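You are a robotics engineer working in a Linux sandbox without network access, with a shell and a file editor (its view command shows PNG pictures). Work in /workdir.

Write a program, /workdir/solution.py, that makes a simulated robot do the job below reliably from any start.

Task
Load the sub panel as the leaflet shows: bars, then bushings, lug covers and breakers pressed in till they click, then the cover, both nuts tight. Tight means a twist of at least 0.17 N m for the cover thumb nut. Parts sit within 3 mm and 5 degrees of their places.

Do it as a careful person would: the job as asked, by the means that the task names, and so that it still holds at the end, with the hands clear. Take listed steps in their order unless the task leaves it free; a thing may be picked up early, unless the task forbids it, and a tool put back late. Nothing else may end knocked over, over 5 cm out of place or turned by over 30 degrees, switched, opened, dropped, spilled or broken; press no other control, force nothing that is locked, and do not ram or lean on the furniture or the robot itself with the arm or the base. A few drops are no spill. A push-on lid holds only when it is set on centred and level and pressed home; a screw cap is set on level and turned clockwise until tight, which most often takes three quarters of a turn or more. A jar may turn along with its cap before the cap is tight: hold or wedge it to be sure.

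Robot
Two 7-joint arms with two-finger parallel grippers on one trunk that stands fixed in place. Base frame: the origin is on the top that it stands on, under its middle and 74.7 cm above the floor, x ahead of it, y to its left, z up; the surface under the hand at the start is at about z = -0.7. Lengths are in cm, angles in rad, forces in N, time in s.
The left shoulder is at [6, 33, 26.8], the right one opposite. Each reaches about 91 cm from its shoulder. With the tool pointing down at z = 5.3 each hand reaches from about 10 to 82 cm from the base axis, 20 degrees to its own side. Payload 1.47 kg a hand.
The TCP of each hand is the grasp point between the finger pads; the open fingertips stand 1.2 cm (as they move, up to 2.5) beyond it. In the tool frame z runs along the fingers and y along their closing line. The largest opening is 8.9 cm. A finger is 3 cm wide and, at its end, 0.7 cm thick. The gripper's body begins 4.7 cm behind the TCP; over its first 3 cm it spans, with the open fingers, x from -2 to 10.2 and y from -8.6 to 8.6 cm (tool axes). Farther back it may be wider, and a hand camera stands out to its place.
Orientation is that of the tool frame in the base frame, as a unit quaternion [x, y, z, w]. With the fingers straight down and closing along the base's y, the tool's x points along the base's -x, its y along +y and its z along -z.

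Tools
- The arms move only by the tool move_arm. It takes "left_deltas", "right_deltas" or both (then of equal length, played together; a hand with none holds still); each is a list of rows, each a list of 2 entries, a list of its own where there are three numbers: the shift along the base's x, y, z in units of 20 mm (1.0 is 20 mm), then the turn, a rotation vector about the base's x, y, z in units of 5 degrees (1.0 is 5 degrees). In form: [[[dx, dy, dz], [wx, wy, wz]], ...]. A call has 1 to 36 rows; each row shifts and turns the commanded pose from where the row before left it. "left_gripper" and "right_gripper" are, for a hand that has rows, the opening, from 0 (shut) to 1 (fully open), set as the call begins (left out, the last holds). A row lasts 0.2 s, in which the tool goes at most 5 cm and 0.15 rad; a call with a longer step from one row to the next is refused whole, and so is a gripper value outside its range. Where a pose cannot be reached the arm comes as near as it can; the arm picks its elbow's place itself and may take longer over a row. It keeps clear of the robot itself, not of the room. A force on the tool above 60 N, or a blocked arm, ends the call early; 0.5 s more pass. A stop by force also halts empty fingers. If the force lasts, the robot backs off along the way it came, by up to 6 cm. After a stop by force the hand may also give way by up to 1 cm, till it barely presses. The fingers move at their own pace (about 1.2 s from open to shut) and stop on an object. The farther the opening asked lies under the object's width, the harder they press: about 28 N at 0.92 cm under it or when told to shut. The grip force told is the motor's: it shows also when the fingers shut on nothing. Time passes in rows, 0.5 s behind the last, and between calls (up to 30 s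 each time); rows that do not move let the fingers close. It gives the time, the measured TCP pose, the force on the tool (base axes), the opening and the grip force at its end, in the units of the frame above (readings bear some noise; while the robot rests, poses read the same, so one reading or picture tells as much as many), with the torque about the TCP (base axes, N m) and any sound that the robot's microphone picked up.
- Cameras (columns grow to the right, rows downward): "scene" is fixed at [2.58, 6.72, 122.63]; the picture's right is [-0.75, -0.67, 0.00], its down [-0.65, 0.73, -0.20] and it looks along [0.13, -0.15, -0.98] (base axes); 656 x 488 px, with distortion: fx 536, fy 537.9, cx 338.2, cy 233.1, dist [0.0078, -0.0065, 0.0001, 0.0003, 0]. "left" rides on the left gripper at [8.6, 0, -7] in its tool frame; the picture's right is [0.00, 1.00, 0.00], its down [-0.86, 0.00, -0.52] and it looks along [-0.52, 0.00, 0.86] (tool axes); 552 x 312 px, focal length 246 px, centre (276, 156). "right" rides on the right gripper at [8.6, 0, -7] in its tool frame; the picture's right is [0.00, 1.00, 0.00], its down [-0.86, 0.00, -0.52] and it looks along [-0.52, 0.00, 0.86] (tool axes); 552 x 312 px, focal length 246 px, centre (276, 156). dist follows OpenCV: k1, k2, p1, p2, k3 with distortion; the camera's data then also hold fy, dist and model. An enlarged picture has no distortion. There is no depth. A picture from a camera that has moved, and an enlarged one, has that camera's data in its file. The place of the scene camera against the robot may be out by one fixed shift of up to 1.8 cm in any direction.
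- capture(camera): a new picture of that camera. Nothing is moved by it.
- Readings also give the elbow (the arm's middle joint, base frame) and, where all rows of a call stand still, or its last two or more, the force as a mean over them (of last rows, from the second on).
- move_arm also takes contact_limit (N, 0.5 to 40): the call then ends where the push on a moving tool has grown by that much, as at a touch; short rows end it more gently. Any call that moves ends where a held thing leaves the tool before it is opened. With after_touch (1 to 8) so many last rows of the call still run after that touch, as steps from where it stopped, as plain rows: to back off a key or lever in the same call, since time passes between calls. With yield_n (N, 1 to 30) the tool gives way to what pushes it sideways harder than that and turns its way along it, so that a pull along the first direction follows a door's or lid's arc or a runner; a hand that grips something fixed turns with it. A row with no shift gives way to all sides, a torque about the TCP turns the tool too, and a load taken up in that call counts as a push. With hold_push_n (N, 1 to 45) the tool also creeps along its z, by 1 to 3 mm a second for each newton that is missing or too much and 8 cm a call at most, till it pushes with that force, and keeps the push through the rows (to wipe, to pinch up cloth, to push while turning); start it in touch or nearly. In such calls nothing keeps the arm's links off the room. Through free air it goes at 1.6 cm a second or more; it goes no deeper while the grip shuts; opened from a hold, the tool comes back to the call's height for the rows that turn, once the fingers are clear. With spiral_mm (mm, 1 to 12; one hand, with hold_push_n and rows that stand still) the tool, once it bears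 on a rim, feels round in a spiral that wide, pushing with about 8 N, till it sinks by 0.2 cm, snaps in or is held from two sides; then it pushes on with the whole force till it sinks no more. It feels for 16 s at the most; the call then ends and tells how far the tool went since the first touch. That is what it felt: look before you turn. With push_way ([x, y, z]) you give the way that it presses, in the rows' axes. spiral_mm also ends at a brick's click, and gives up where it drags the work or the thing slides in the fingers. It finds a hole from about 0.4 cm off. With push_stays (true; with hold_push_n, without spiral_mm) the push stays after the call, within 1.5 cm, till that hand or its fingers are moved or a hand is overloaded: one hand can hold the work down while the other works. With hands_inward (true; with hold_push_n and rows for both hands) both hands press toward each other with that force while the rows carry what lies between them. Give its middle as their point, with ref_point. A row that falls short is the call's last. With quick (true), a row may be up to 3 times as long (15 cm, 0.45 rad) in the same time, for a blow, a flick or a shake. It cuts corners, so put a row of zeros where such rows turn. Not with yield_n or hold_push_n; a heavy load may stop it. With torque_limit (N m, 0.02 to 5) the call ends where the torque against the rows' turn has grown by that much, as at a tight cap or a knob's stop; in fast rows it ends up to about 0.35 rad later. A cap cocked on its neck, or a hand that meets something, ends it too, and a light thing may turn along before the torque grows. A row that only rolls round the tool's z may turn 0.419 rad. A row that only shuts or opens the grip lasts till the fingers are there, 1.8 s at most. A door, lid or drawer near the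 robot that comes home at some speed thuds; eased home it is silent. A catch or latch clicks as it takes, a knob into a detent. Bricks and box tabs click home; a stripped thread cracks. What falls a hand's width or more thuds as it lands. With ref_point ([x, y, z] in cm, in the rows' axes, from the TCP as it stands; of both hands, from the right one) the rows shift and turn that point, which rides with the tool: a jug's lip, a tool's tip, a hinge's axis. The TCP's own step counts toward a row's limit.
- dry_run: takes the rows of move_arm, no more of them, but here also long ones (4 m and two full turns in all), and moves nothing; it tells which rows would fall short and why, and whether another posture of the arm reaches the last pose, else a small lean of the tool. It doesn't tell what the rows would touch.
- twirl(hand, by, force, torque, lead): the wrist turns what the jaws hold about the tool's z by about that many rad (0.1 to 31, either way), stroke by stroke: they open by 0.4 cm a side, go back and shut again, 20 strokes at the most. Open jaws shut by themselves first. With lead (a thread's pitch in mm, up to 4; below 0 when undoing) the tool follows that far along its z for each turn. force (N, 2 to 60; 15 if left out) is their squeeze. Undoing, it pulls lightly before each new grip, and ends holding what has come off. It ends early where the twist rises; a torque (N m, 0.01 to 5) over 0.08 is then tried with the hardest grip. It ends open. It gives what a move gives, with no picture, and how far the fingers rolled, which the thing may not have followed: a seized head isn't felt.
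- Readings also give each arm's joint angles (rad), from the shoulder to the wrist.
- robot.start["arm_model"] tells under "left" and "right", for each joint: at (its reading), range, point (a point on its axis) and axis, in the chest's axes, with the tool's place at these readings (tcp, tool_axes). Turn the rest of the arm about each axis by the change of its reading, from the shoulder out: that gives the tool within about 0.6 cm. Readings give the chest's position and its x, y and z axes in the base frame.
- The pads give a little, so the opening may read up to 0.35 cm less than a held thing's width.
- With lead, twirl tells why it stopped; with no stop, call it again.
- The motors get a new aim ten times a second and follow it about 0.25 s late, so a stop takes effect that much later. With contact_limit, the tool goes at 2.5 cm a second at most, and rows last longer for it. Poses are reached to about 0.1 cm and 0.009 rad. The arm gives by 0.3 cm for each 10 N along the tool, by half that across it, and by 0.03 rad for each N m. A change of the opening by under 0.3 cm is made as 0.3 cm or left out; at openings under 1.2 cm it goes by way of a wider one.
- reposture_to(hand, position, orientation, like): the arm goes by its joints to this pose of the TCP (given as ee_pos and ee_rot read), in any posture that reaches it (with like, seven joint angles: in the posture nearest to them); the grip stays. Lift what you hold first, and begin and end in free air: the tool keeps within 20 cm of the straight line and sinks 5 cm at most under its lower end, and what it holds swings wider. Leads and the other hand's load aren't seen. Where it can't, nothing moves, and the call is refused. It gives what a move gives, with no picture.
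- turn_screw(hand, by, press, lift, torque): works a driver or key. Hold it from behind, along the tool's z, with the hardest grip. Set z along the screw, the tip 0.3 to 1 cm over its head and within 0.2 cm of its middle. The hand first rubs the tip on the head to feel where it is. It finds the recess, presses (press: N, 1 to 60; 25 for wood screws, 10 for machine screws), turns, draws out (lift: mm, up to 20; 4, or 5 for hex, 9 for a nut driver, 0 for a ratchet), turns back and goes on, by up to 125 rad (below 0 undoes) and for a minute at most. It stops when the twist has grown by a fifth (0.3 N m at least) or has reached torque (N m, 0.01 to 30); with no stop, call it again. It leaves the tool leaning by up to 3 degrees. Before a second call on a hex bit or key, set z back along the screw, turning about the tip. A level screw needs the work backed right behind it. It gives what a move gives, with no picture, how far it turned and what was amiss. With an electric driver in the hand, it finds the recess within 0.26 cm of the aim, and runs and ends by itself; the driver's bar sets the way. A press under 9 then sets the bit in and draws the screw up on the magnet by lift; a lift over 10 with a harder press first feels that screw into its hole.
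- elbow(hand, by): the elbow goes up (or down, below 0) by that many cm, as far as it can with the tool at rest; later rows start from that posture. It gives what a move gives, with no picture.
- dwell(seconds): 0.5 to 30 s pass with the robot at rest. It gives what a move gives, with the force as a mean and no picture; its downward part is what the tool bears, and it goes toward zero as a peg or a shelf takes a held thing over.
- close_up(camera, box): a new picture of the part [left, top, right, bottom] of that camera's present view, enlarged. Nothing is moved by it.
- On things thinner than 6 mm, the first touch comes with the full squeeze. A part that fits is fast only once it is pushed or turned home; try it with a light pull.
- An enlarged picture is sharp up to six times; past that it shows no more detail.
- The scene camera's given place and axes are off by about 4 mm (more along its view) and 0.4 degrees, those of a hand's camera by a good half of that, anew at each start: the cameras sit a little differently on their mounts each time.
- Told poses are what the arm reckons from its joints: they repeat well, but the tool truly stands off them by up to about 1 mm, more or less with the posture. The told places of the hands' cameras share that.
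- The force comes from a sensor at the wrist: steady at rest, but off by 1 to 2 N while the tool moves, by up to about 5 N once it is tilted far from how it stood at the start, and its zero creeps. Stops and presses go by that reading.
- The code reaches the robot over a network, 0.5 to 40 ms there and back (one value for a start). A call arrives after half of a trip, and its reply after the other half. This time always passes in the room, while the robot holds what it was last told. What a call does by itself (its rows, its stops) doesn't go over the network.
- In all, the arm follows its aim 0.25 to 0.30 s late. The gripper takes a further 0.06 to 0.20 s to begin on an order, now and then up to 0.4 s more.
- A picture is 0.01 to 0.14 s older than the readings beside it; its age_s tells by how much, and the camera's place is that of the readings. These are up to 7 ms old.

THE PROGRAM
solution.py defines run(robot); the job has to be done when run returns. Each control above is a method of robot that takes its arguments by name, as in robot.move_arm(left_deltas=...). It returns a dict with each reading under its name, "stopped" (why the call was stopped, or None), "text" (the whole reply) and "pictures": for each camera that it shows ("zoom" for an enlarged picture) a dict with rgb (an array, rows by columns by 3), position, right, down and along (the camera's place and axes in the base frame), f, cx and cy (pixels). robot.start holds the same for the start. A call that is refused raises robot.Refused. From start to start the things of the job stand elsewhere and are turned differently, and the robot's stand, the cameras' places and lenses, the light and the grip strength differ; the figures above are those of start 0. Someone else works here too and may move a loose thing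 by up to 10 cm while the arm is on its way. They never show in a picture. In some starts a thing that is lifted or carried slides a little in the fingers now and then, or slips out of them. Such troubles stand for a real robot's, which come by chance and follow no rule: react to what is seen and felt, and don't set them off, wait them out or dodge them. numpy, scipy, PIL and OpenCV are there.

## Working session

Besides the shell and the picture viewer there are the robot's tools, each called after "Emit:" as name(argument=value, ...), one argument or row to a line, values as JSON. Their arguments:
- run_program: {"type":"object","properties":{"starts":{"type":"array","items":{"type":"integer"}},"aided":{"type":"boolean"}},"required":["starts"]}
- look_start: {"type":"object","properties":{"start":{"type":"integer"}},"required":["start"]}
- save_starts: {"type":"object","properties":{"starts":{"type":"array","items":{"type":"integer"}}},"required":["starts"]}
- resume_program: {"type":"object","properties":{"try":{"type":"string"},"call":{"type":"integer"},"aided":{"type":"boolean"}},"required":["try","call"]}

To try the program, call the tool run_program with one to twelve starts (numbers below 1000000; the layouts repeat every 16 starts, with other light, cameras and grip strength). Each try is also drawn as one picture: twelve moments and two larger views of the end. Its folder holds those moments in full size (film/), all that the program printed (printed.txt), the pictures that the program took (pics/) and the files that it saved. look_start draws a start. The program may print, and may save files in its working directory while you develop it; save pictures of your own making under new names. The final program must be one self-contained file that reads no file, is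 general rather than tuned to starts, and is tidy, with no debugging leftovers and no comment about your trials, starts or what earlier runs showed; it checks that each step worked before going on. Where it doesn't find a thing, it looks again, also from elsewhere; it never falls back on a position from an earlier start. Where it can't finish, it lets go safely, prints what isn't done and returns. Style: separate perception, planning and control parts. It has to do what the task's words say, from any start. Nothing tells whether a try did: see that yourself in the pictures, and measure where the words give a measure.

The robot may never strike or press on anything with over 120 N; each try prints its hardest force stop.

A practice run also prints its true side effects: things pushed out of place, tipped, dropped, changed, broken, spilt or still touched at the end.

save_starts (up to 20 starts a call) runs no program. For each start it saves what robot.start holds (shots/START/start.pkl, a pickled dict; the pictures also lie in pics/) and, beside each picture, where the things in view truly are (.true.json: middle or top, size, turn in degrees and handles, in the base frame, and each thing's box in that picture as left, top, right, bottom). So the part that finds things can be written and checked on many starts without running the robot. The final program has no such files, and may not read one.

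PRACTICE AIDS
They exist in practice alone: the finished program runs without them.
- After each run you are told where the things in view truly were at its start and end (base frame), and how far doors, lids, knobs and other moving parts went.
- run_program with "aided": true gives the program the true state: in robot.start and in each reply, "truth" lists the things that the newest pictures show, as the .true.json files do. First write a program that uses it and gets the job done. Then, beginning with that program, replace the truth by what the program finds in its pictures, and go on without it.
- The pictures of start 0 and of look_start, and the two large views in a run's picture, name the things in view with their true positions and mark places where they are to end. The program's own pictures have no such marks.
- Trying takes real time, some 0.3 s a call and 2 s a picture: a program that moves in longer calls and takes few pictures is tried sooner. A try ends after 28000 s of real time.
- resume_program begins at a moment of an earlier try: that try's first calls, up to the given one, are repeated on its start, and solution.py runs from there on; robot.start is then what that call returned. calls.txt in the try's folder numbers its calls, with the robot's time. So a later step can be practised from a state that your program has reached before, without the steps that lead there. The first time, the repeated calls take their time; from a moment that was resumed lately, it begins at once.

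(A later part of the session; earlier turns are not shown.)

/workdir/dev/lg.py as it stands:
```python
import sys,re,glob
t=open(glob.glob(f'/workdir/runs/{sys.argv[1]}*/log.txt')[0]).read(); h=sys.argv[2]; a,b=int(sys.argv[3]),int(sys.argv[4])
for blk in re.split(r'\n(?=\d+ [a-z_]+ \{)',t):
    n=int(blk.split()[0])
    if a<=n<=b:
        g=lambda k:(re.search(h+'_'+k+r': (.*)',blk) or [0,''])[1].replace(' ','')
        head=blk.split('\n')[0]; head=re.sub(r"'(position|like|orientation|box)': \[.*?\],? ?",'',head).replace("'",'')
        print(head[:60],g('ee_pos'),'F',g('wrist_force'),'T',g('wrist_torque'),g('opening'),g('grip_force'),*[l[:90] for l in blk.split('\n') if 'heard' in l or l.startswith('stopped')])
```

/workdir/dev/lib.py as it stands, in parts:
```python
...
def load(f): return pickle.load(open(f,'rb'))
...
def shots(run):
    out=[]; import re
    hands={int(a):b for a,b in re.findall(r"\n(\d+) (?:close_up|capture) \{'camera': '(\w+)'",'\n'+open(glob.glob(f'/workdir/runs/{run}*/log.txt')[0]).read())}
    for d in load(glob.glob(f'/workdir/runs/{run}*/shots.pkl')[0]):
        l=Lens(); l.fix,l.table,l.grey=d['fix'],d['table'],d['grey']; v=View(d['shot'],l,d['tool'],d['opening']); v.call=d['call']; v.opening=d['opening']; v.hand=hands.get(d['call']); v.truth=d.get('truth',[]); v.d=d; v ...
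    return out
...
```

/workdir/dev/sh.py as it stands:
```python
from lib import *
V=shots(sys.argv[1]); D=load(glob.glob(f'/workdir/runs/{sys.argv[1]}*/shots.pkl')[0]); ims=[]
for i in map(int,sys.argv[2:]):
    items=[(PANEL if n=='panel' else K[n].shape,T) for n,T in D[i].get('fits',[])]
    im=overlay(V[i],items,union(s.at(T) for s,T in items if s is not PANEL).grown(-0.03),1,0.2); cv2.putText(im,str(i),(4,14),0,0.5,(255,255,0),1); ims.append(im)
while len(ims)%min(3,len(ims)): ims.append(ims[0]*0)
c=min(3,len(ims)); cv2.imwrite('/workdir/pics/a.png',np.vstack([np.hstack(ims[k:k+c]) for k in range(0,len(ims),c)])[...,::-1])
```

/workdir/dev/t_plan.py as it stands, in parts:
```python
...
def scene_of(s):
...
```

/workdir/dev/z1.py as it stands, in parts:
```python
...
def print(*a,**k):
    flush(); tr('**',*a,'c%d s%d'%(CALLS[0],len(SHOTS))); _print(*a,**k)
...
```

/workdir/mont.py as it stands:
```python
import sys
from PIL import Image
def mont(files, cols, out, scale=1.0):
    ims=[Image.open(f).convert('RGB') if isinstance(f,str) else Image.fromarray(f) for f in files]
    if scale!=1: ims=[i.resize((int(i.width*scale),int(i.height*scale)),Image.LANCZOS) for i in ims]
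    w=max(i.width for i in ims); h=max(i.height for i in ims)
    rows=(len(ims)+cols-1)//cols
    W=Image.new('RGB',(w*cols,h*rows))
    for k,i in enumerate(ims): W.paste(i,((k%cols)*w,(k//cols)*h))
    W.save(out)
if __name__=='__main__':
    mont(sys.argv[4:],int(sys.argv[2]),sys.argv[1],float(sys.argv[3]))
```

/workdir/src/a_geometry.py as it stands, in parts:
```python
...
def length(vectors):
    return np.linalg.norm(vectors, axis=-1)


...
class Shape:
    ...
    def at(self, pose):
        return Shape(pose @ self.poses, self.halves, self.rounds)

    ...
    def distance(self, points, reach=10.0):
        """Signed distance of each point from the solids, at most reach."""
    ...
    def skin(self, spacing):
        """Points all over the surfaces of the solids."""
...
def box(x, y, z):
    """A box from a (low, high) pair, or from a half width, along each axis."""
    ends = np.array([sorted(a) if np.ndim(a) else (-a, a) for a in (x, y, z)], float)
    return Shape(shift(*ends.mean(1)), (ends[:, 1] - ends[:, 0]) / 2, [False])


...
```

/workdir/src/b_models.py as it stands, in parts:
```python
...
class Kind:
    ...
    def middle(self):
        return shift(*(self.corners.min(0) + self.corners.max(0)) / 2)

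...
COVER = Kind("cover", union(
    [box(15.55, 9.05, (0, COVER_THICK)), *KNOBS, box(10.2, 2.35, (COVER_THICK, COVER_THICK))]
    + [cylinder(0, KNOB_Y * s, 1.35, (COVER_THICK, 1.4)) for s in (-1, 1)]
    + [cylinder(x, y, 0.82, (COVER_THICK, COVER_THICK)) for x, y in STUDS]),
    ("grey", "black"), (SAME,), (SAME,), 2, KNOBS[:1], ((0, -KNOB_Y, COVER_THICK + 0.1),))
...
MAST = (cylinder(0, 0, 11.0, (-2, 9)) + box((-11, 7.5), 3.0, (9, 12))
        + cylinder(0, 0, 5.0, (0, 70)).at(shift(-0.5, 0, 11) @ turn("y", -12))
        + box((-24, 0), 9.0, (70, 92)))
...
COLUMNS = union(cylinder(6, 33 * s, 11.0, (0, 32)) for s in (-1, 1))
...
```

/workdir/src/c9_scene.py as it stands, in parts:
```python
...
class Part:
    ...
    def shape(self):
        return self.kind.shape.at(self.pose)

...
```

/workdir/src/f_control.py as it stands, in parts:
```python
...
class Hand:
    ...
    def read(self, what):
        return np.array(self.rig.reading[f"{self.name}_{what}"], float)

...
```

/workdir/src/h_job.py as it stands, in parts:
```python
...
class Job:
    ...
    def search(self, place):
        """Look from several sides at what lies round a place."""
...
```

```bash
cd /workdir/dev && ls ../data | tr '\n' ' '; cat > r.py <<'E'
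from t_plan import *
for s in range(16,32):
    try: S=scene_of(s)
    except Exception as e: print(s,e); continue
    o=[]
    for p in S.parts:
        if p.kind is COVER: continue
        pts=p.shape.skin(0.5); pts[:,2]=5
        d=[box(15.25,8.75,50).at(S.panel).distance(pts).min(),COLUMNS.distance(pts).min(),MAST.distance(pts).min()]
        if d[0]<3 or min(d[1:])<7: o.append('%s(%.0f,%.0f)%s%.1f'%(p.kind.name[:5],*p.middle[:2],'PCM'[np.argmin(np.array(d)-(3,7,7))],d[np.argmin(np.array(d)-(3,7,7))]))
    print(s,S.panel[:2,3].round(),*o)
E
python3 r.py
```

```text
G.pkl cal.pkl ck16_11.pkl ck16_12.pkl ck16_2.pkl ck16_3.pkl ck16_5.pkl ck16_8.pkl ck16_bars.pkl ck16_nut.pkl ck16_survey.pkl col.pkl g_skills_old.py h_job_old.py scene16.pkl scene17.pkl scene18.pkl scene19.pkl scene20.pkl scene21.pkl scene22.pkl scene23.pkl scene24.pkl scene25.pkl scene26.pkl scene27.pkl scene28.pkl scene29.pkl scene30.pkl scene31.pkl survey16.pkl survey17.pkl survey18.pkl survey19.pkl survey20.pkl survey21.pkl survey22.pkl survey23.pkl survey24.pkl survey25.pkl survey26.pkl survey27.pkl survey28.pkl survey29.pkl survey30.pkl survey31.pkl 16 [29. -3.] 60 A (17,-26)C4.9 30 A (44,2)P1.3 lug c(27,15)P0.8 thumb(35,14)P0.6 20 A (11,-46)C5.1
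17 [29. -8.] groun(42,-20)P1.4 20 A (1,-16)M6.0 30 A (41,-6)P0.6 lug c(18,-3)P0.4 lug c(10,3)M4.1
18 [29. 15.] 15 A (19,-31)C4.7 30 A (44,23)P1.9 GFI b(12,-9)M5.0 bushi(42,6)P1.8 lug c(12,24)C3.9 thumb(18,27)P-0.0 bushi(6,22)C4.2 thumb(25,33)P1.7
19 [29. 25.] groun(42,6)P2.6 60 A (30,3)P2.2 30 A (42,21)P0.5 GFI b(17,5)M6.7 15 A (13,-10)M5.9
20 [32.  0.] 60 A (15,7)M5.7 20 A (12,-5)M4.4 bushi(44,17)P2.2
21 [31. 14.] 60 A (34,-8)P2.0 20 A (6,-11)M3.1 15 A (19,-6)P2.0 15 A (20,-34)C5.5 bushi(43,17)P2.2 thumb(16,29)C3.4 bushi(38,31)P1.1 thumb(42,25)P1.0
22 [ 30. -15.] 15 A (44,-29)P1.6 15 A (11,-45)C4.1
23 [32. -1.] 60 A (20,-19)P1.2 30 A (15,-7)M5.7 15 A (37,-22)P0.9 bushi(11,24)C3.5 thumb(41,13)P1.2 lug c(42,-2)P0.0
24 [ 27. -24.] 60 A (38,-47)P2.6 bushi(17,-4)P2.8 lug c(39,-18)P1.8 bushi(12,-22)C5.6 lug c(37,-5)P2.9
25 [26. 13.] neutr(33,-5)P-0.4 20 A (17,-23)C6.7 15 A (14,4)M4.9 30 A (16,-9)P2.3 bushi(38,16)P1.3
26 [31.  2.] groun(1,-20)C5.6 20 A (16,-7)P1.5 15 A (22,-30)C6.7 thumb(44,8)P2.4 lug c(36,18)P0.8
27 [ 28. -17.] groun(23,-39)C5.4 60 A (13,-23)C1.4 30 A (41,-33)P2.0 bushi(13,-6)M6.0 thumb(41,-6)P1.7 bushi(40,-0)P1.5
28 [30. -7.] 60 A (19,-32)C4.8 20 A (9,-13)M6.2 15 A (36,-29)P2.0 30 A (14,-2)M3.9 GFI b(45,-12)P2.9 15 A (11,-44)C2.0 thumb(32,10)P0.5
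29 [ 30. -24.] 20 A (7,-49)C6.5 bushi(16,-24)C6.2 lug c(40,-41)P1.2
30 [29. 13.] bushi(18,20)P2.1 lug c(38,30)P1.0 bushi(43,24)P2.2
31 [26. 19.] 60 A (2,13)M2.6 bushi(37,30)P1.9 thumb(35,36)P0.9
```

```bash
cd /workdir/dev && cat > mv.py <<'E'
from lib import *
# parts that jump between sightings while no hand is near
for run in sys.argv[1:]:
    D=load(glob.glob(f'/workdir/runs/{run}*/shots.pkl')[0]); seen={}
    for i,d in enumerate(D):
        for t in d.get('truth',[]):
            c=np.array(t['centre']); L=seen.setdefault(t['name'],[])
            if c[2]<3 and not any(length(c-x[1])<0.6 for x in L) and length(d['tool'][:3,3]-c)>7: L.append((i,c))
    print(run,[(n[-12:],[(i,*c[:2].round().astype(int).tolist()) for i,c in L]) for n,L in seen.items() if 'nut' in n or 'bar' in n or 'panel cover' in n])
E
python3 mv.py 040_start20 040_start23 040_start24 040_start25; cd ../runs;  grep -n "thumb nut" -A4 040_start23/trace.txt | cut -c1-420 | head -32
```

```text
040_start20 [(' neutral bar', [(0, 33, -48)]), ('r ground bar', [(0, 54, -39)]), (' panel cover', [(0, 31, 44)]), ('er thumb nut', [(0, 47, 34), (4, 41, 3), (272, 43, 3), (293, 50, 24)]), ('l cover rest', [(24, 32, 40)])]
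040_start23 [(' neutral bar', [(0, 31, -47)]), ('r ground bar', [(0, 60, -33)]), (' panel cover', [(0, 39, 41)]), ('er thumb nut', [(0, 51, 16), (0, 41, 13), (249, 46, 24)]), ('l cover rest', [(24, 42, 38)])]
040_start24 [(' neutral bar', [(0, 57, -59)]), ('r ground bar', [(0, 44, -63)]), (' panel cover', [(0, 20, 13), (202, 28, 12), (222, 30, 13), (262, 30, 15), (342, 30, 14), (382, 29, 14), (462, 30, 15)]), ('er thumb nut', [(0, 44, -15), (0, 41, -9)]), ('l cover rest', [(12, 25, 8), (202, 34, 3), (222, 36, 2), (282, 35, 2)])]
040_start25 [(' neutral bar', [(0, 33, -5), (152, 32, -5), (234, 44, -38)]), ('r ground bar', [(0, 48, 3)]), (' panel cover', [(0, 37, 56)]), ('er thumb nut', [(0, 43, 33), (0, 42, 1)]), ('l cover rest', [(24, 37, 48)])]
91:thumb nut left SEAT from [51.1 15.6 0.5] up1.0 w2.6 tilt0 cost6 c937 t1719
92-  seen [0.00 0.05 -0.01] [0 0 0] s221  [0.04 0.01 -0.12]0.90 [0.01 0.01 -0.03]0.93 [-0.03 0.02 0.00]0.99
93-  inhand [0.01 -0.00 0.01] [0.0 -0.0 -0.0] 0.96 s225 panel [0.16 -0.01 -0.14] 0.59
94-    [-0.07,0.03>-0.08] | twirl:0.593/None screwed False strokes 45 z-0.05
95-  shows True [-0.05 -0.08 0.00] 0.92 s227 [('[-0.2 -0.1 -0.0]', 0)]
96:** Trying again: the thumb nut is not home. c1147 s228
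97:thumb nut left SEAT from [37.3 12.9 9.6] up1.0 w2.6 tilt0 cost6 c1147 t2162
98:** Looking again: the thumb nut is not where it was. c1151 s229
99-  search [37.3 12.9 20.9]
100:  review [37 13] c1172 t2183 gone [] new [] missing ['thumb nut'] strays 5
101:thumb nut left to [46 24]up1 from [41.3 13.0 0.5] up1.0 w2.6 tilt30 cost12 c1172 t2187
102-  seen [0.16 0.12 -0.12] [-0 0 -0] s245  [-0.10 -0.03 -0.11]0.92 [0.01 -0.00 0.01]0.92 [-0.02 -0.03 -0.00]0.95
103:thumb nut left SEAT from [46.0 24.0 0.3] up1.0 w2.6 tilt0 cost6 c1193 t2223
104-  seen [-0.03 -0.02 0.06] [0 -0 -0] s249  [0.04 0.03 -0.13]0.90 [-0.01 -0.01 0.02]0.93 [-0.03 0.02 -0.00]0.99
105-  inhand [-0.00 0.01 -0.01] [-0.0 -0.0 0.0] 0.97 s253 panel [0.17 -0.02 -0.14] 0.59
106-    [-0.00,0.05>0.84] 0.84/3 0.84/3 spiral[0.06,-0.23>0.79] 0.80/6 0.80/4 0.79/3 0.79/1 [-0.20,-0.00>0.79] 0.79/3 0.79/3 spiral[-0.06,-0.31>0.77] 0.77/5 0.76/6 0.77/3 0.77/1 [0.17,-0.04>0.77] 0.77/3 0.77/3 spiral[0.28,-0.31>0.74] 0.75/8 0.74/5 0.73/3 0.74/1
107-** Trying again: the part does not go into its seat. c1257 s255
108:thumb nut left SEAT from [46.0 24.0 0.3] up1.0 w2.6 tilt0 cost6 c1257 t2429
109-  seen [-0.01 -0.02 0.07] [0 -0 -0] s255  [0.03 0.02 -0.09]0.95 [0.03 0.01 -0.08]0.86 [0.00 0.01 0.00]0.99
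110-  inhand [0.01 0.01 0.01] [-0.0 0.0 -0.0] 0.93 s259 panel [0.14 -0.05 -0.09] 0.71
111-    [-0.05,0.04>0.79] 0.78/3 0.78/3 spiral[0.07,0.44>0.76] 0.76/7 0.76/6 0.75/2 0.75/0 0.75/0 0.75/1 0.75/3 [-0.14,-0.06>0.75] 0.75/3 0.75/3 spiral[-0.17,-0.34>0.77] 0.77/6 0.77/4 0.77/3 0.76/1 [0.14,-0.01>0.76] 0.76/3 0.76/2 spiral[0.08,-0.34>0.75] 0.78/5 0.78/5 0.78/3 0.78/1
112-** Trying again: the part does not go into its seat. c1323 s261
113:thumb nut left SEAT from [46.0 24.0 0.3] up1.0 w2.6 tilt0 cost6 c1323 t2650
114-  seen [-0.02 0.03 0.05] [0 -0 0] s261  [0.02 0.01 -0.06]0.95 [0.02 0.01 -0.05]0.94 [-0.03 0.05 0.00]0.99
115-  inhand [0.08 0.01 -0.00] [0.0 -0.0 0.0] 1.00 s265 panel [0.11 0.03 -0.02] 0.56
116-    [0.00,0.04>0.90] 0.90/3 0.90/3 spiral[0.27,-0.15>0.89] 0.89/5 0.89/6 0.89/2 0.89/1 [-0.12,-0.00>0.91] 0.91/3 0.91/3 spiral[0.10,-0.24>0.89] 0.89/6 0.89/4 0.91/3 0.91/1 [0.20,0.02>0.91] 0.91/3 0.91/2 spiral[0.37,-0.18>0.90] 0.90/6 0.90/3 0.90/3 0.89/1
117-** Trying again: the part does not go into its seat. c1389 s267
118:thumb nut left SEAT from [46.0 24.0 0.3] up1.0 w2.6 tilt0 cost5 c1389 t2863
119-  seen [0.03 -0.09 0.06] [0 -0 -0] s267  [0.02 0.02 -0.09]0.91 [0.01 0.02 -0.03]0.88 [-0.08 0.04 0.00]0.99
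120-  inhand [-0.00 -0.00 -0.01] [0.0 -0.0 -0.0] 0.98 s271 panel [-0.03 0.04 0.09] 0.70
121-    [0.02,0.00>1.01] 1.01/3 1.01/3 spiral[-0.23,-0.22>0.99] 1.01/6 1.01/6 1.01/3 1.01/1 [-0.12,0.03>1.00] 1.00/3 1.00/3 spiral[-0.38,-0.17>0.99] 1.00/5 1.00/6 0.99/3 0.99/0 [0.14,-0.04>0.99] 0.99/3 0.99/3 spiral[-0.06,-0.28>1.00] 0.98/6 0.97/4 0.97/2 0.98/0
122-** Trying again: the part does not go into its seat. c1454 s273
```

```bash
cd /workdir/dev && python3 lg.py 040_start23 left 960 1146 | grep "torque_limit\|twirl" | sed 's/move_arm {torque_limit: 0.12}//' | cut -c1-190; grep -A28 "twirl {" ../runs/040_start23/log.txt | grep -v "^right\|^chest" | cut -c1-250 | head -24
```

```text
967  [37.32,12.75,12.37] F [1.5,-5.1,0.0] T [0.15,0.07,0.03] 2.67 28.2
971  [37.38,12.77,12.53] F [6.2,-6.3,-0.3] T [-0.07,-0.03,0.03] 2.67 27.6
975  [37.5,12.74,12.4] F [13.2,-11.1,-5.1] T [-0.27,-0.21,0.05] 2.67 27.6
979  [37.51,12.76,12.49] F [19.7,-12.3,-6.5] T [-0.22,-0.19,0.05] 2.48 27.8
983  [37.5,12.75,12.54] F [22.4,-14.7,-4.7] T [-0.34,-0.4,0.05] 2.67 28.1
987  [37.38,12.78,12.4] F [24.4,-16.8,-4.4] T [-0.44,-0.49,0.05] 2.48 28.2
991  [37.62,12.73,12.27] F [34.8,-23.9,-12.4] T [-0.21,-0.68,0.07] 2.51 27.6
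995  [37.43,12.74,12.16] F [9.7,-9.3,-2.3] T [-0.26,-0.24,0.05] 2.64 27.9
999  [37.57,12.72,12.31] F [13.6,-11.6,-3.6] T [-0.37,-0.26,0.07] 2.64 27.9
1003  [37.63,12.75,12.29] F [25.4,-16.5,-7.9] T [-0.32,-0.36,0.07] 2.48 26.9
1007  [37.78,12.72,12.37] F [35.5,-20.3,-11.5] T [-0.48,-0.8,0.13] 2.51 26.7
1011  [37.4,12.77,12.03] F [8.2,-6.5,-0.4] T [-0.17,-0.07,0.04] 2.51 27.4
1015  [37.44,12.77,12.16] F [13.0,-9.2,-2.7] T [-0.08,0.04,0.05] 2.51 28.2
1019  [37.52,12.74,12.19] F [16.8,-12.7,-5.0] T [-0.22,-0.1,0.06] 2.48 28.1
1023  [37.63,12.71,12.13] F [26.7,-16.9,-10.2] T [-0.42,-0.46,0.06] 2.48 27.5
1027  [37.65,12.73,12.37] F [33.6,-22.3,-12.1] T [-0.38,-0.68,0.12] 2.51 26.7
1031  [37.37,12.74,11.93] F [8.4,-5.5,-0.3] T [0.08,0.18,0.03] 2.51 27.3
1035  [37.5,12.76,12.1] F [12.9,-10.1,-2.1] T [-0.06,0.06,0.05] 2.48 28.5
1039  [37.38,12.77,11.96] F [15.9,-11.7,-5.3] T [-0.15,-0.47,0.05] 2.57 27.4
1043  [37.64,12.73,12.05] F [25.1,-16.7,-8.4] T [-0.34,-0.56,0.1] 2.67 28.1
1047  [37.31,12.77,12.07] F [25.7,-17.0,-6.4] T [-0.36,-0.22,0.06] 2.48 27.5
1051  [37.62,12.73,12.0] F [32.0,-21.9,-9.8] T [-0.41,-0.42,0.1] 2.48 27.9
1055  [37.53,12.72,11.74] F [11.8,-9.6,-0.7] T [-0.13,-0.03,0.05] 2.6 27.7
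1059  [37.52,12.75,11.79] F [16.3,-12.8,-5.0] T [-0.24,-0.11,0.07] 2.6 27.7
1063  [37.59,12.72,11.98] F [23.9,-16.8,-8.9] T [-0.31,-0.24,0.09] 2.48 28.0
1067  [37.8,12.71,12.08] F [36.0,-19.5,-13.3] T [-0.37,-0.64,0.13] 2.51 27.2
1071  [37.38,12.76,11.87] F [4.8,-6.8,-0.1] T [-0.13,-0.04,0.03] 2.6 28.5
1075  [37.42,12.76,11.92] F [11.8,-9.4,-2.8] T [-0.21,-0.14,0.06] 2.57 28.1
1079  [37.47,12.75,11.83] F [14.2,-12.5,-4.1] T [-0.22,-0.06,0.07] 2.51 26.2
1083  [37.6,12.74,11.93] F [24.4,-15.9,-7.0] T [-0.27,-0.18,0.08] 2.48 28.3
1087  [37.69,13.26,11.95] F [0.5,-0.5,-0.6] T [0.05,0.02,0.02] 2.51 26.5 stopped in row 4 (left hand): the torque grew by the amount asked; the commanded pose is n
1088 twirl {hand: left, by: 0.6, lead: 1.0, torque: 0.24} [37.91,12.97,11.94] F [0.7,-0.1,-0.5] T [0.01,0.08,0.01] 3.84 0.0
1092  [37.25,12.77,11.81] F [-2.0,-2.5,0.2] T [-0.05,0.08,0.03] 2.67 27.6
1096  [37.23,12.78,11.96] F [-1.6,-2.8,0.3] T [0.02,0.12,0.02] 2.67 28.2
1100  [37.28,12.76,11.97] F [-1.4,-2.2,-0.2] T [-0.08,0.12,0.03] 2.67 27.9
1104  [37.2,12.79,11.78] F [-0.5,-3.1,-0.5] T [-0.04,0.06,0.03] 2.64 27.0
1108  [37.22,12.76,11.81] F [-1.6,-2.6,0.2] T [-0.01,0.08,0.01] 2.64 27.4
1112  [37.24,12.76,11.96] F [-1.3,-2.8,-0.3] T [0.15,0.0,0.02] 2.64 28.4
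1116  [37.2,12.78,11.79] F [3.8,-3.4,0.0] T [0.02,0.07,0.03] 2.64 28.4
1120  [37.4,12.74,11.9] F [4.7,-6.6,-0.1] T [-0.18,-0.03,0.05] 2.64 28.0
1124  [37.45,12.74,11.93] F [10.1,-7.9,-1.7] T [-0.15,-0.09,0.05] 2.64 27.7
1128  [37.53,12.74,11.96] F [12.1,-11.1,-3.2] T [-0.23,-0.11,0.05] 2.64 27.7
1132  [37.56,12.74,11.89] F [19.6,-16.3,-8.2] T [-0.4,-0.38,0.08] 2.67 28.3
1136  [37.61,12.73,11.94] F [27.3,-18.5,-9.2] T [-0.32,-0.57,0.11] 2.48 27.4
1140  [37.54,12.74,12.09] F [32.4,-18.5,-8.3] T [-0.3,-0.57,0.08] 2.48 26.9
1144  [37.34,12.75,11.82] F [6.7,-5.2,-0.4] T [0.01,-0.22,0.03] 2.67 27.7
1088 twirl {'hand': 'left', 'by': 0.6, 'lead': 1.0, 'torque': 0.24}
   time: 1541.3
left_ee_pos: [37.91, 12.97, 11.94]
left_ee_rot: [0.998, 0.059, -0.001, 0.009]
left_wrist_force: [0.7, -0.1, -0.5]
left_mean force: [0.58, -0.87, -0.25]
left_wrist_torque: [0.01, 0.08, 0.01]
left_opening: 3.84
left_grip_force: 0.0
left_joint angles: [0.244, -0.15, 0.311, 2.543, 0.091, 0.737, 0.604]
left_elbow: [6.11, 31.3, 56.52]
fingers rolled: 0.593
strokes: 1
1089 move_arm {'left_gripper': 0.4099099099099099}
   time: 1542.6
left_ee_pos: [37.91, 12.97, 11.94]
left_ee_rot: [0.998, 0.059, -0.001, 0.009]
left_wrist_force: [0.7, -0.3, -0.3]
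```

```bash
cd /workdir/dev && python3 lg.py 040_start23 left 960 996 | sed 's/move_arm//' | cut -c1-150; grep "left_joint" ../runs/040_start23/log.txt | sed -n '700,704p'; python3 - <<'E'
import re
t=open('/workdir/runs/040_start23/log.txt').read()
for blk in re.split(r'\n(?=\d+ [a-z_]+ \{)',t):
    if 964<=int(blk.split()[0])<=980: print(blk.split()[0],re.search('left_ee_rot: (.*)',blk)[1],re.search('left_joint angles: (.*)',blk)[1],re.search('time: (.*)',blk)[1])
E
```

```text
960  {contact_limit: 8.0} [37.24,12.9,13.5] F [0.5,-0.1,-0.3] T [-0.01,0.05,-0.01] 2.67 27.4
961  {contact_limit: 8.0} [37.19,12.8,13.61] F [0.6,-0.2,-0.4] T [0.02,0.09,-0.01] 2.67 28.1
962  {contact_limit: 8.0} [37.19,12.81,13.6] F [0.4,-0.1,-0.4] T [0.0,0.05,-0.01] 2.67 28.1
963  {contact_limit: 3.0} [37.18,12.78,12.33] F [0.2,-0.6,-0.3] T [0.03,0.06,0.0] 2.67 28.4 stopped in row 22 (left hand): the force on the tool chang
964  {left_gripper: 0.4099099099099099} [37.23,12.84,12.33] F [0.6,-0.2,-0.2] T [0.02,0.09,-0.01] 3.69 0.1
965  {} [37.28,12.93,12.41] F [0.2,-0.1,-0.4] T [0.01,0.01,0.0] 3.69 0.0
966  {left_gripper: 0.16216216216216217} [37.21,12.92,12.39] F [-2.4,-0.2,0.0] T [0.05,0.04,0.0] 2.67 27.9
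967  {torque_limit: 0.12} [37.32,12.75,12.37] F [1.5,-5.1,0.0] T [0.15,0.07,0.03] 2.67 28.2
968  {left_gripper: 0.4099099099099099} [37.33,12.74,12.38] F [0.4,-0.4,-0.3] T [0.04,0.06,0.0] 3.69 0.0
969  {} [37.15,12.99,12.55] F [0.5,-0.1,-0.6] T [-0.01,0.06,0.0] 3.69 0.0
970  {left_gripper: 0.16216216216216217} [37.19,12.98,12.54] F [2.6,-0.1,-0.4] T [-0.05,0.07,0.02] 2.67 28.1
971  {torque_limit: 0.12} [37.38,12.77,12.53] F [6.2,-6.3,-0.3] T [-0.07,-0.03,0.03] 2.67 27.6
972  {left_gripper: 0.4099099099099099} [37.37,12.77,12.52] F [0.5,-0.1,-0.2] T [0.0,0.07,0.0] 3.6 0.0
973  {} [37.03,13.15,12.41] F [0.6,-0.2,-0.4] T [0.01,0.09,0.0] 3.6 0.1
974  {left_gripper: 0.16216216216216217} [37.21,13.13,12.42] F [5.4,-0.9,-0.6] T [-0.01,-0.02,0.01] 2.67 27.5
975  {torque_limit: 0.12} [37.5,12.74,12.4] F [13.2,-11.1,-5.1] T [-0.27,-0.21,0.05] 2.67 27.6
976  {left_gripper: 0.4099099099099099} [37.5,12.74,12.39] F [0.4,0.1,-0.5] T [-0.04,0.05,0.0] 3.6 0.0
977  {} [36.81,13.28,12.42] F [0.6,0.0,-0.2] T [-0.01,0.08,0.0] 3.6 0.1
978  {left_gripper: 0.16216216216216217} [37.23,13.17,12.49] F [11.0,-2.9,-0.4] T [0.03,-0.03,0.04] 2.48 27.7
979  {torque_limit: 0.12} [37.51,12.76,12.49] F [19.7,-12.3,-6.5] T [-0.22,-0.19,0.05] 2.48 27.8
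980  {left_gripper: 0.4099099099099099} [37.51,12.76,12.48] F [0.6,-0.3,-0.2] T [0.04,0.09,-0.01] 3.63 0.0
981  {} [36.77,13.29,12.49] F [3.0,-2.6,1.8] T [-0.02,0.0,-0.03] 3.69 1.6
982  {left_gripper: 0.16216216216216217} [37.21,13.22,12.52] F [14.9,-4.7,-0.2] T [0.05,-0.13,0.05] 2.67 28.0
983  {torque_limit: 0.12} [37.5,12.75,12.54] F [22.4,-14.7,-4.7] T [-0.34,-0.4,0.05] 2.67 28.1
984  {left_gripper: 0.4099099099099099} [37.51,12.74,12.53] F [0.5,-0.1,-0.4] T [0.02,0.06,-0.01] 3.69 0.0
985  {} [36.61,13.25,12.32] F [6.5,-5.3,-0.7] T [-0.05,0.05,-0.03] 3.81 3.3
986  {left_gripper: 0.16216216216216217} [37.21,13.15,12.36] F [22.1,-9.7,-1.7] T [0.07,-0.06,0.1] 2.57 28.2
987  {torque_limit: 0.12} [37.38,12.78,12.4] F [24.4,-16.8,-4.4] T [-0.44,-0.49,0.05] 2.48 28.2
988  {left_gripper: 0.4099099099099099} [37.38,12.77,12.39] F [0.7,-0.1,-0.3] T [0.0,0.1,-0.01] 3.63 0.1
989  {} [36.6,13.48,12.17] F [10.2,-3.5,-2.6] T [-0.06,-0.16,0.03] 3.81 5.3
990  {left_gripper: 0.16216216216216217} [37.22,13.37,12.26] F [25.7,-6.4,-2.7] T [0.01,-0.04,0.18] 2.48 27.7
991  {torque_limit: 0.12} [37.62,12.73,12.27] F [34.8,-23.9,-12.4] T [-0.21,-0.68,0.07] 2.51 27.6
992  {left_gripper: 0.4099099099099099} [36.35,13.41,12.11] F [1.6,-2.8,1.6] T [-0.09,0.03,-0.01] 3.69 1.0
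993  {} [37.14,13.1,12.17] F [0.6,-0.4,0.0] T [0.05,0.09,0.0] 3.63 0.0
994  {left_gripper: 0.16216216216216217} [37.26,13.07,12.18] F [3.3,-0.5,0.0] T [-0.01,0.04,0.02] 2.64 28.5
995  {torque_limit: 0.12} [37.43,12.74,12.16] F [9.7,-9.3,-2.3] T [-0.26,-0.24,0.05] 2.64 27.9
996  {left_gripper: 0.4099099099099099} [37.43,12.73,12.15] F [0.5,-0.1,-0.5] T [-0.01,0.06,0.0] 3.63 0.1
left_joint angles: [-0.361, -0.08, 0.0, 2.796, 0.005, 0.426, 0.403]
left_joint angles: [-0.361, -0.075, 0.002, 2.787, -0.002, 0.443, 0.412]
left_joint angles: [-0.363, -0.079, -0.003, 2.796, 0.007, 0.424, 0.407]
left_joint angles: [-0.361, -0.077, -0.002, 2.791, 0.002, 0.433, 0.405]
left_joint angles: [-0.361, -0.08, -0.002, 2.794, 0.005, 0.431, 0.405]
964 [0.95, 0.313, 0.001, 0.0] [0.534, -0.164, 0.04, 2.548, 0.007, 0.756, 1.206] 1293.1
965 [0.76, 0.649, 0.0, -0.003] [0.454, -0.162, 0.117, 2.541, 0.026, 0.768, 1.963] 1294.8
966 [0.76, 0.649, -0.001, -0.004] [0.454, -0.164, 0.119, 2.541, 0.026, 0.77, 1.965] 1296.2
967 [0.997, -0.08, 0.003, -0.002] [0.571, -0.162, 0.007, 2.546, -0.01, 0.756, 0.424] 1297.9
968 [0.997, -0.082, 0.004, -0.004] [0.569, -0.162, 0.009, 2.545, -0.014, 0.756, 0.424] 1299.3
969 [0.758, 0.653, 0.002, 0.002] [0.405, -0.18, 0.168, 2.555, 0.04, 0.759, 1.963] 1302.2
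970 [0.758, 0.653, 0.002, 0.003] [0.405, -0.178, 0.168, 2.553, 0.04, 0.757, 1.963] 1303.4
971 [0.997, -0.076, 0.001, 0.004] [0.534, -0.168, 0.037, 2.546, 0.016, 0.757, 0.407] 1305.3
972 [0.997, -0.077, 0.001, 0.004] [0.534, -0.168, 0.037, 2.546, 0.016, 0.757, 0.407] 1306.7
973 [0.757, 0.653, -0.004, -0.002] [0.368, -0.176, 0.199, 2.553, 0.059, 0.768, 1.944] 1309.7
974 [0.757, 0.653, -0.003, 0.001] [0.367, -0.175, 0.199, 2.552, 0.058, 0.761, 1.944] 1310.8
975 [0.997, -0.072, 0.006, 0.001] [0.496, -0.164, 0.079, 2.548, 0.012, 0.745, 0.419] 1313.0
976 [0.997, -0.072, 0.006, 0.0] [0.496, -0.164, 0.079, 2.548, 0.012, 0.745, 0.421] 1314.5
977 [0.76, 0.65, -0.008, 0.004] [0.335, -0.194, 0.227, 2.569, 0.089, 0.757, 1.911] 1317.7
978 [0.759, 0.651, -0.005, 0.009] [0.333, -0.188, 0.227, 2.566, 0.084, 0.747, 1.915] 1318.8
979 [0.997, -0.078, 0.003, 0.005] [0.471, -0.166, 0.099, 2.546, 0.031, 0.75, 0.389] 1321.2
980 [0.997, -0.078, 0.003, 0.005] [0.469, -0.164, 0.099, 2.546, 0.031, 0.75, 0.389] 1322.7
```

```bash
cd /workdir/runs;  grep -n "^cover" -A5 040_start24/trace.txt | cut -c1-250 | head -24; cd ../dev; python3 lg.py 040_start24 left 845 875 | cut -c1-200; python3 sh.py 040_start24 12 13 14 200 201 202 203 204 205
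```

```text
79:cover right SEAT from [19.6 13.4 1.8] up1.0 w2.2 tilt6 cost13 c912 t1709
80-  seen [0.10 -0.05 -0.02] [0 -0 -0] s198  [0.01 0.01 -0.00]0.95 [-0.02 0.02 0.03]0.89 [0.03 0.03 -0.00]0.91
81-** Looking again: the part slipped out of the fingers. c931 s202
82-  search [19.4 10.1 20.1]
83-  review [19 10] c960 t1771 gone [] new ['cover[27.5 12.1 1.5]up1.0'] missing [] strays 5
84:cover left to [64 26]up1 from [27.5 12.1 1.5] up1.0 w2.2 tilt32 cost10 c960 t1773
85-  seen [-0.06 -0.12 0.03] [0 0 0] s218  [0.01 0.02 0.01]0.89 [0.01 0.02 0.01]0.88 [0.06 -0.00 0.00]0.78
86-** Looking again: the part slipped out of the fingers. c976 s222
87-  search [29.7 17.6 13.4]
88-  review [30 18] c998 t1809 gone [] new ['cover[29.8 12.8 1.6]up1.0'] missing [] strays 6
89:cover right to [34 -66]up1 from [29.8 12.8 1.6] up1.0 w2.2 tilt7 cost10 c998 t1811
90-  seen [0.15 -0.04 -0.09] [0 0 -0] s238  [0.02 0.00 0.03]0.92 [0.01 -0.00 0.03]0.89 [0.00 0.02 -0.00]0.85
91-** Looking again: the part slipped out of the fingers. c1021 s242
92-  search [30.3 9.0 12.6]
93-  review [30 9] c1048 t1862 gone [] new ['cover[29.8 13.0 1.5]up1.0'] missing [] strays 6
94:cover left to [64 26]up1 from [29.8 13.0 1.5] up1.0 w2.2 tilt31 cost11 c1048 t1865
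95-  seen [-0.04 -0.18 0.02] [-0 0 0] s258  [0.02 0.02 0.02]0.89 [-0.02 0.00 0.03]0.84 [0.05 0.02 -0.00]0.78
96-** Looking again: the part slipped out of the fingers. c1061 s262
97-  search [29.4 19.1 12.6]
98-  review [29 19] c1084 t1897 gone [] new ['cover[30.1 15.0 1.4]up1.0'] missing [] strays 7
99:cover right to [34 -66]up1 from [30.1 15.0 1.4] up1.0 w2.2 tilt6 cost10 c1084 t1898
100-  seen [0.16 -0.04 -0.05] [0 0 -0] s278  [0.01 -0.01 0.02]0.92 [0.01 -0.01 0.02]0.89 [-0.03 -0.01 0.00]0.85
101-** Looking again: the part slipped out of the fingers. c1105 s282
102-  search [30.5 11.0 11.9]
845 reposture_to {hand: right, } [8.12,66.05,36.03] F [0.0,0.1,1.6] T [-0.03,0.03,0.0] 0.0 21.6
846 reposture_to {hand: right, } [8.13,66.05,36.03] F [0.1,0.0,1.6] T [-0.02,0.03,0.01] 0.0 21.8
847 close_up {camera: right, }  F  T   
848 move_arm {} [8.09,66.07,36.03] F [0.1,0.0,1.6] T [-0.02,0.02,0.0] 0.0 21.5
849 move_arm {contact_limit: 6.0} [8.1,66.07,36.03] F [0.2,0.1,1.6] T [-0.03,0.04,0.0] 0.0 21.6
850 close_up {camera: right, }  F  T   
851 move_arm {} [8.1,66.07,36.03] F [0.1,0.1,1.5] T [-0.02,0.02,0.0] 0.0 21.3
852 move_arm {contact_limit: 6.0} [8.1,66.07,36.03] F [0.2,0.2,1.6] T [-0.04,0.04,0.01] 0.0 21.6
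853 close_up {camera: right, }  F  T   
854 move_arm {contact_limit: 8.0} [8.1,66.07,36.03] F [0.1,0.1,1.6] T [-0.03,0.03,0.0] 0.0 21.9
855 move_arm {right_gripper: 0.7184684684684683} [8.1,66.07,36.03] F [0.1,0.1,1.5] T [-0.04,0.03,0.0] 0.0 21.9
856 close_up {camera: right, }  F  T   
857 move_arm {contact_limit: 12.0} [8.1,66.07,36.03] F [0.2,0.1,1.6] T [-0.03,0.03,0.0] 0.0 21.9
858 move_arm {} [8.1,66.06,36.03] F [0.1,0.2,1.7] T [-0.04,0.03,0.01] 0.0 21.3
859 reposture_to {hand: right, } [8.1,66.06,36.03] F [0.1,0.1,1.5] T [-0.05,0.04,0.0] 0.0 21.7
860 reposture_to {hand: right, } [8.1,66.06,36.03] F [0.2,0.2,1.6] T [-0.05,0.04,0.0] 0.0 21.7
861 reposture_to {hand: right, } [8.1,66.07,36.03] F [0.1,0.2,1.6] T [-0.04,0.02,0.0] 0.0 21.9
862 move_arm {} [8.1,66.06,36.03] F [0.2,0.0,1.5] T [-0.01,0.04,0.01] 0.0 21.7
863 move_arm {contact_limit: 5.0} [8.1,66.07,36.03] F [0.2,0.1,1.6] T [-0.03,0.04,0.01] 0.0 22.1
864 move_arm {contact_limit: 4.0} [8.1,66.07,36.03] F [0.0,0.1,1.7] T [-0.03,0.02,-0.01] 0.0 21.7 stopped in row 13 (right hand): the force on the tool changed by as much as was asked; the
865 move_arm {right_gripper: 0.9684684684684683} [8.1,66.07,36.03] F [0.0,0.0,1.7] T [-0.01,0.01,0.01] 0.0 21.6
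866 move_arm {} [8.1,66.06,36.03] F [0.1,0.2,1.6] T [-0.05,0.02,0.0] 0.0 21.9
867 move_arm {right_gripper: 0.6081081081081081} [8.1,66.07,36.03] F [0.0,0.1,1.6] T [-0.02,0.0,0.0] 0.0 22.0
868 reposture_to {hand: right, } [8.09,66.08,36.04] F [0.1,0.0,1.4] T [-0.02,0.03,0.0] 0.0 21.9
869 close_up {camera: right, }  F  T   
870 move_arm {} [8.1,66.07,36.03] F [0.1,0.0,1.2] T [-0.02,0.02,0.0] 0.0 21.9
871 move_arm {contact_limit: 6.0} [8.1,66.07,36.03] F [0.1,0.0,1.5] T [-0.01,0.03,0.0] 0.0 21.8
872 close_up {camera: right, }  F  T   
873 move_arm {} [8.1,66.07,36.03] F [0.1,0.0,1.4] T [-0.01,0.03,0.0] 0.0 21.7
874 move_arm {contact_limit: 6.0} [8.1,66.07,36.03] F [0.1,0.1,1.4] T [-0.03,0.02,0.0] 0.0 21.7
875 close_up {camera: right, }  F  T   
```

View /workdir/pics/a.png

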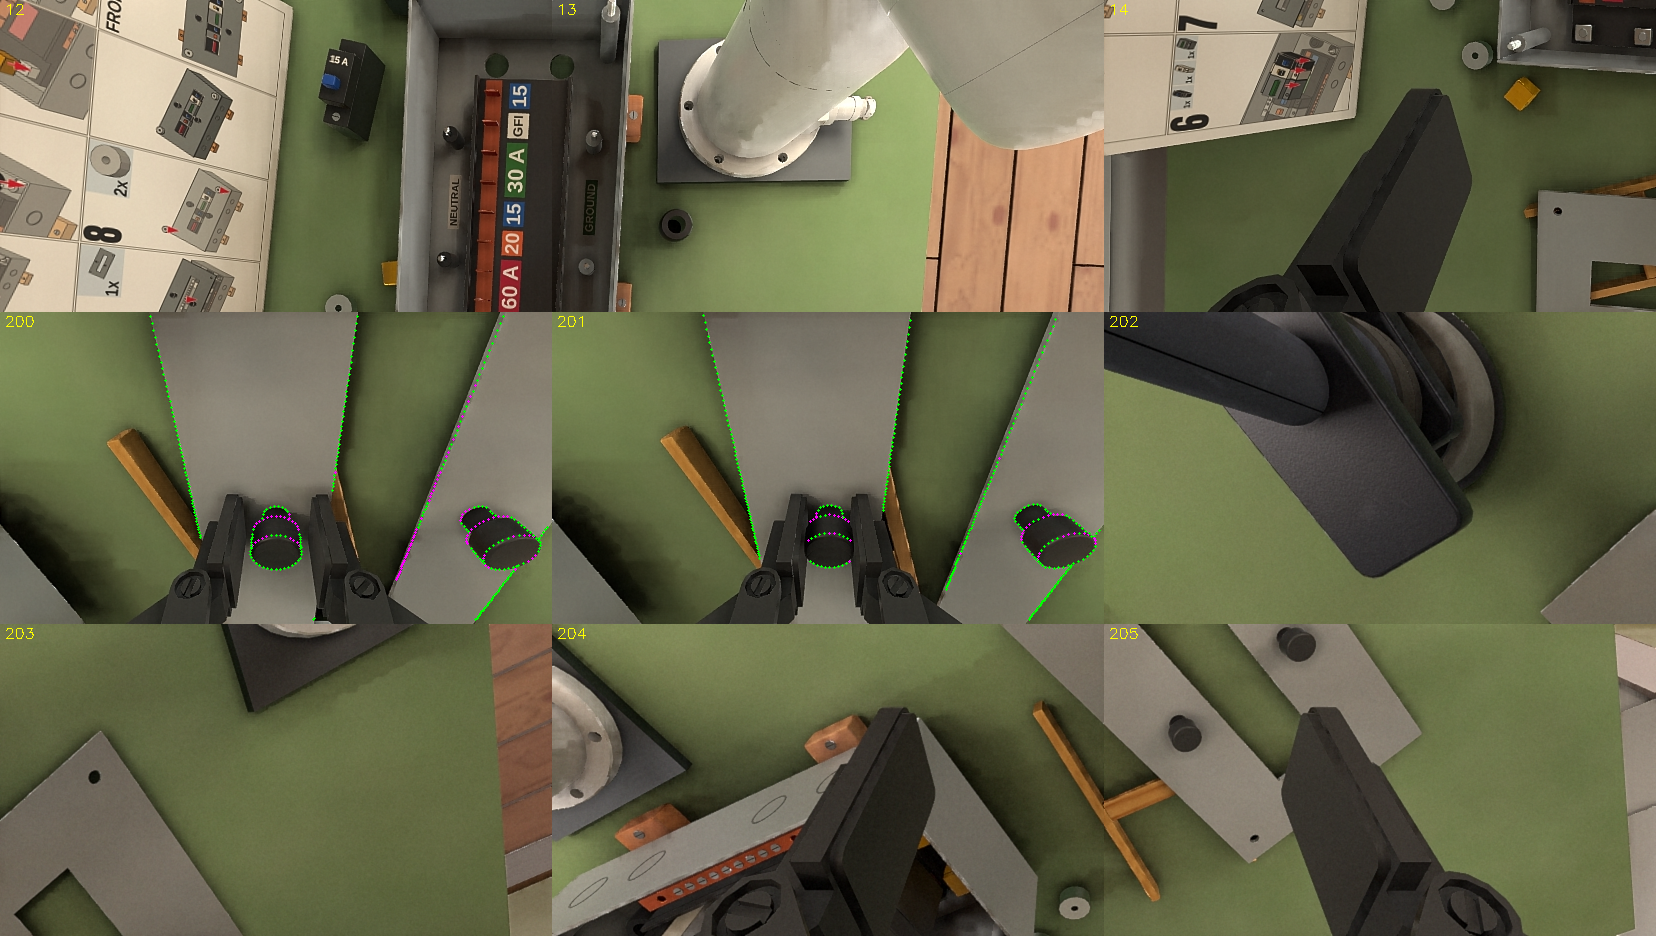

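```bash
cd /workdir/dev; python3 lg.py 040_start24 right 924 931 | cut -c1-200; python3 lg.py 040_start24 left 972 976 | cut -c1-200; python3 lg.py 040_start24 right 1016 1021 | cut -c1-200; grep "left the tool" ../runs/040_start24/log.txt | head -3; for s in 20 21 23 25; do grep "^cover" -A5 ../runs/040_start$s/trace.txt | cut -c1-200; done;  grep "^cover" -A5 ../runs/039*/trace.txt | cut -c1-200
```

```text
924 close_up {camera: right, }  F  T   
925 move_arm {contact_limit: 8.0} [19.33,8.49,3.82] F [-1.4,-0.2,1.0] T [0.13,-0.11,0.02] 3.25 0.7
926 move_arm {right_gripper: 0.10923423423423421} [19.35,8.53,3.86] F [-0.6,1.0,2.2] T [0.11,-0.13,0.01] 2.16 28.4
927 close_up {camera: right, }  F  T   
928 move_arm {contact_limit: 12.0} [19.35,8.62,5.81] F [-1.4,-1.2,-8.0] T [-0.22,-0.09,0.07] 2.19 27.7
929 move_arm {} [19.46,9.43,13.42] F [-1.1,-6.0,3.5] T [0.3,0.0,-0.11] 1.89 23.2
930 reposture_to {hand: right, } [19.35,9.41,12.74] F [-1.0,-0.6,-0.2] T [0.09,-0.14,0.03] 1.04 0.0 stopped (right hand): the held thing left the tool; the commanded pose is now the measured stopped R
931 move_arm {} [19.43,10.1,20.1] F [-0.9,-0.5,-0.1] T [0.08,-0.12,0.02] 1.04 0.1
972 move_arm {left_gripper: 0.10923423423423421} [26.79,17.24,3.83] F [0.0,0.7,1.6] T [0.03,-0.02,-0.02] 2.19 27.5
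973 close_up {camera: left, }  F  T   
974 move_arm {contact_limit: 12.0} [26.72,17.4,5.86] F [0.0,0.5,-6.7] T [0.28,-0.02,0.0] 2.24 27.9
975 move_arm {} [26.63,17.95,13.01] F [0.4,-0.1,-2.1] T [-0.26,-0.12,-0.11] 2.16 27.5
976 reposture_to {hand: left, } [29.66,17.55,13.42] F [-0.2,-1.0,1.5] T [0.12,-0.08,-0.05] 0.88 0.1 stopped (left hand): the held thing left the tool; the commanded pose is now the measured  stopped R
1016 move_arm {contact_limit: 8.0} [30.48,8.14,4.75] F [-1.0,-0.6,0.0] T [0.09,-0.15,0.02] 3.25 0.2
1017 move_arm {contact_limit: 8.0} [30.5,8.15,4.86] F [-1.2,-0.6,0.0] T [0.09,-0.17,0.02] 3.25 0.0
1018 move_arm {right_gripper: 0.10923423423423421} [30.48,8.1,4.75] F [-0.8,-0.4,-0.1] T [0.06,-0.16,0.07] 2.19 27.7
1019 close_up {camera: right, }  F  T   
1020 move_arm {contact_limit: 12.0} [30.43,8.3,6.85] F [-0.6,-0.9,-8.0] T [-0.17,-0.18,0.0] 2.19 27.5
1021 move_arm {} [30.33,9.04,12.57] F [-1.3,-0.6,0.1] T [0.09,-0.19,0.03] 1.04 0.1 stopped in row 4 (right hand): the held thing left the tool; the commanded pose is now the stopped RAISED the part sl
stopped (right hand): the held thing left the tool; the commanded pose is now the measured one
stopped (left hand): the held thing left the tool; the commanded pose is now the measured one
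stopped in row 4 (right hand): the held thing left the tool; the commanded pose is now the measured one
cover left SEAT from [31.1 44.6 2.0] up1.0 w2.2 tilt0 cost11 c854 t1572
  seen [-0.01 -0.19 -0.05] [0 -0 0] s188  [-0.00 0.01 0.01]0.95 [-0.00 -0.01 -0.00]0.94 [-0.07 -0.04 0.00]0.88
  inhand [-0.08 0.17 0.46] [-5.4 -0.3 -0.9] 0.72 s192 panel [0.00 0.00 0.00] 0.00
  inhand [-0.03 -0.01 -0.01] [0.2 -0.3 -0.3] 0.81 s194 panel [0.00 0.00 0.00] 0.00
    [0.01,0.06>-0.10] |
  shows True [-0.05 -0.06 -0.04] 0.91 s196 [('[0.0 -0.1 0.0]', 0)]
cover left SEAT from [48.1 57.6 1.7] up1.0 w2.2 tilt7 cost10 c900 t1711
  seen [-0.01 0.01 -0.06] [1 0 0] s196  [-0.04 -0.01 -0.01]0.89 [0.02 0.01 0.01]0.87 [0.03 0.02 -0.00]0.55
  inhand [-0.06 -0.07 -0.20] [2.2 0.3 -0.7] 0.71 s200 panel [0.00 0.00 0.00] 0.00
  inhand [0.02 -0.01 -0.03] [0.2 0.3 0.2] 0.74 s202 panel [0.00 0.00 0.00] 0.00
    [0.03,0.02>0.91] 0.80/0 0.68/0 0.46/0 0.35/0 0.27/1 0.14/1 0.03/2 0.03/1 0.03/5 0.03/6 0.03/4 | 0.12/0
  shows True [0.07 -0.07 -0.04] 0.91 s204 [('[0.0 -0.1 -0.0]', 0)]
cover left SEAT from [39.0 40.5 2.2] up1.0 w2.2 tilt1 cost10 c901 t1659
  seen [0.06 0.10 -0.05] [1 0 0] s212  [0.01 -0.00 0.01]0.86 [0.01 0.01 0.00]0.87 [0.05 -0.08 0.00]0.85
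  inhand [0.08 0.03 -0.06] [-0.6 0.5 -0.7] 0.85 s216 panel [0.00 0.00 0.00] 0.00
  inhand [0.02 0.01 -0.00] [-0.0 0.2 -0.1] 0.87 s218 panel [0.00 0.00 0.00] 0.00
    [-0.01,0.01>-0.12] |
  shows True [0.04 -0.00 -0.01] 0.82 s220 [('[0.0 -0.0 -0.0]', 0)]
cover left SEAT from [36.7 56.0 2.3] up1.0 w2.2 tilt4 cost10 c1267 t2142
  seen [0.19 -0.10 -0.17] [-0 0 0] s350  [-0.01 0.01 0.01]0.83 [-0.02 -0.00 0.01]0.82 [-0.01 -0.08 0.00]0.67
  inhand [0.00 -0.03 0.12] [1.3 0.6 0.3] 0.86 s354 panel [0.00 0.00 0.00] 0.00
  inhand [0.01 0.02 -0.02] [-0.3 0.1 -0.0] 0.75 s356 panel [0.00 0.00 0.00] 0.00
    [0.04,0.03>-0.03] |
  shows True [-0.01 -0.07 -0.04] 0.88 s358 [('[0.0 -0.0 0.1]', 0)]
../runs/039_start17/trace.txt:cover left SEAT from [38.5 32.5 2.4] up1.0 w2.2 tilt6 cost8 c1081 t1692
../runs/039_start17/trace.txt-  seen [0.04 -0.00 -0.27] [0 1 1] s247  [-0.00 0.01 0.02]0.94 [-0.02 0.00 0.02]0.90
../runs/039_start17/trace.txt-  inhand [-0.27 0.26 0.64] [-7.5 0.2 -3.2] 0.48 s250 panel [0.00 0.00 0.00] 0.00
../runs/039_start17/trace.txt-  inhand [-0.15 0.00 -0.02] [0.3 -0.4 -1.5] 0.65 s252 panel [0.00 0.00 0.00] 0.00
../runs/039_start17/trace.txt-    [0.01,0.07>-0.01] |
../runs/039_start17/trace.txt-  shows True [-0.11 0.03 -0.05] 0.84 s254 [('[0.0 0.0 0.0]', 0)]
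```

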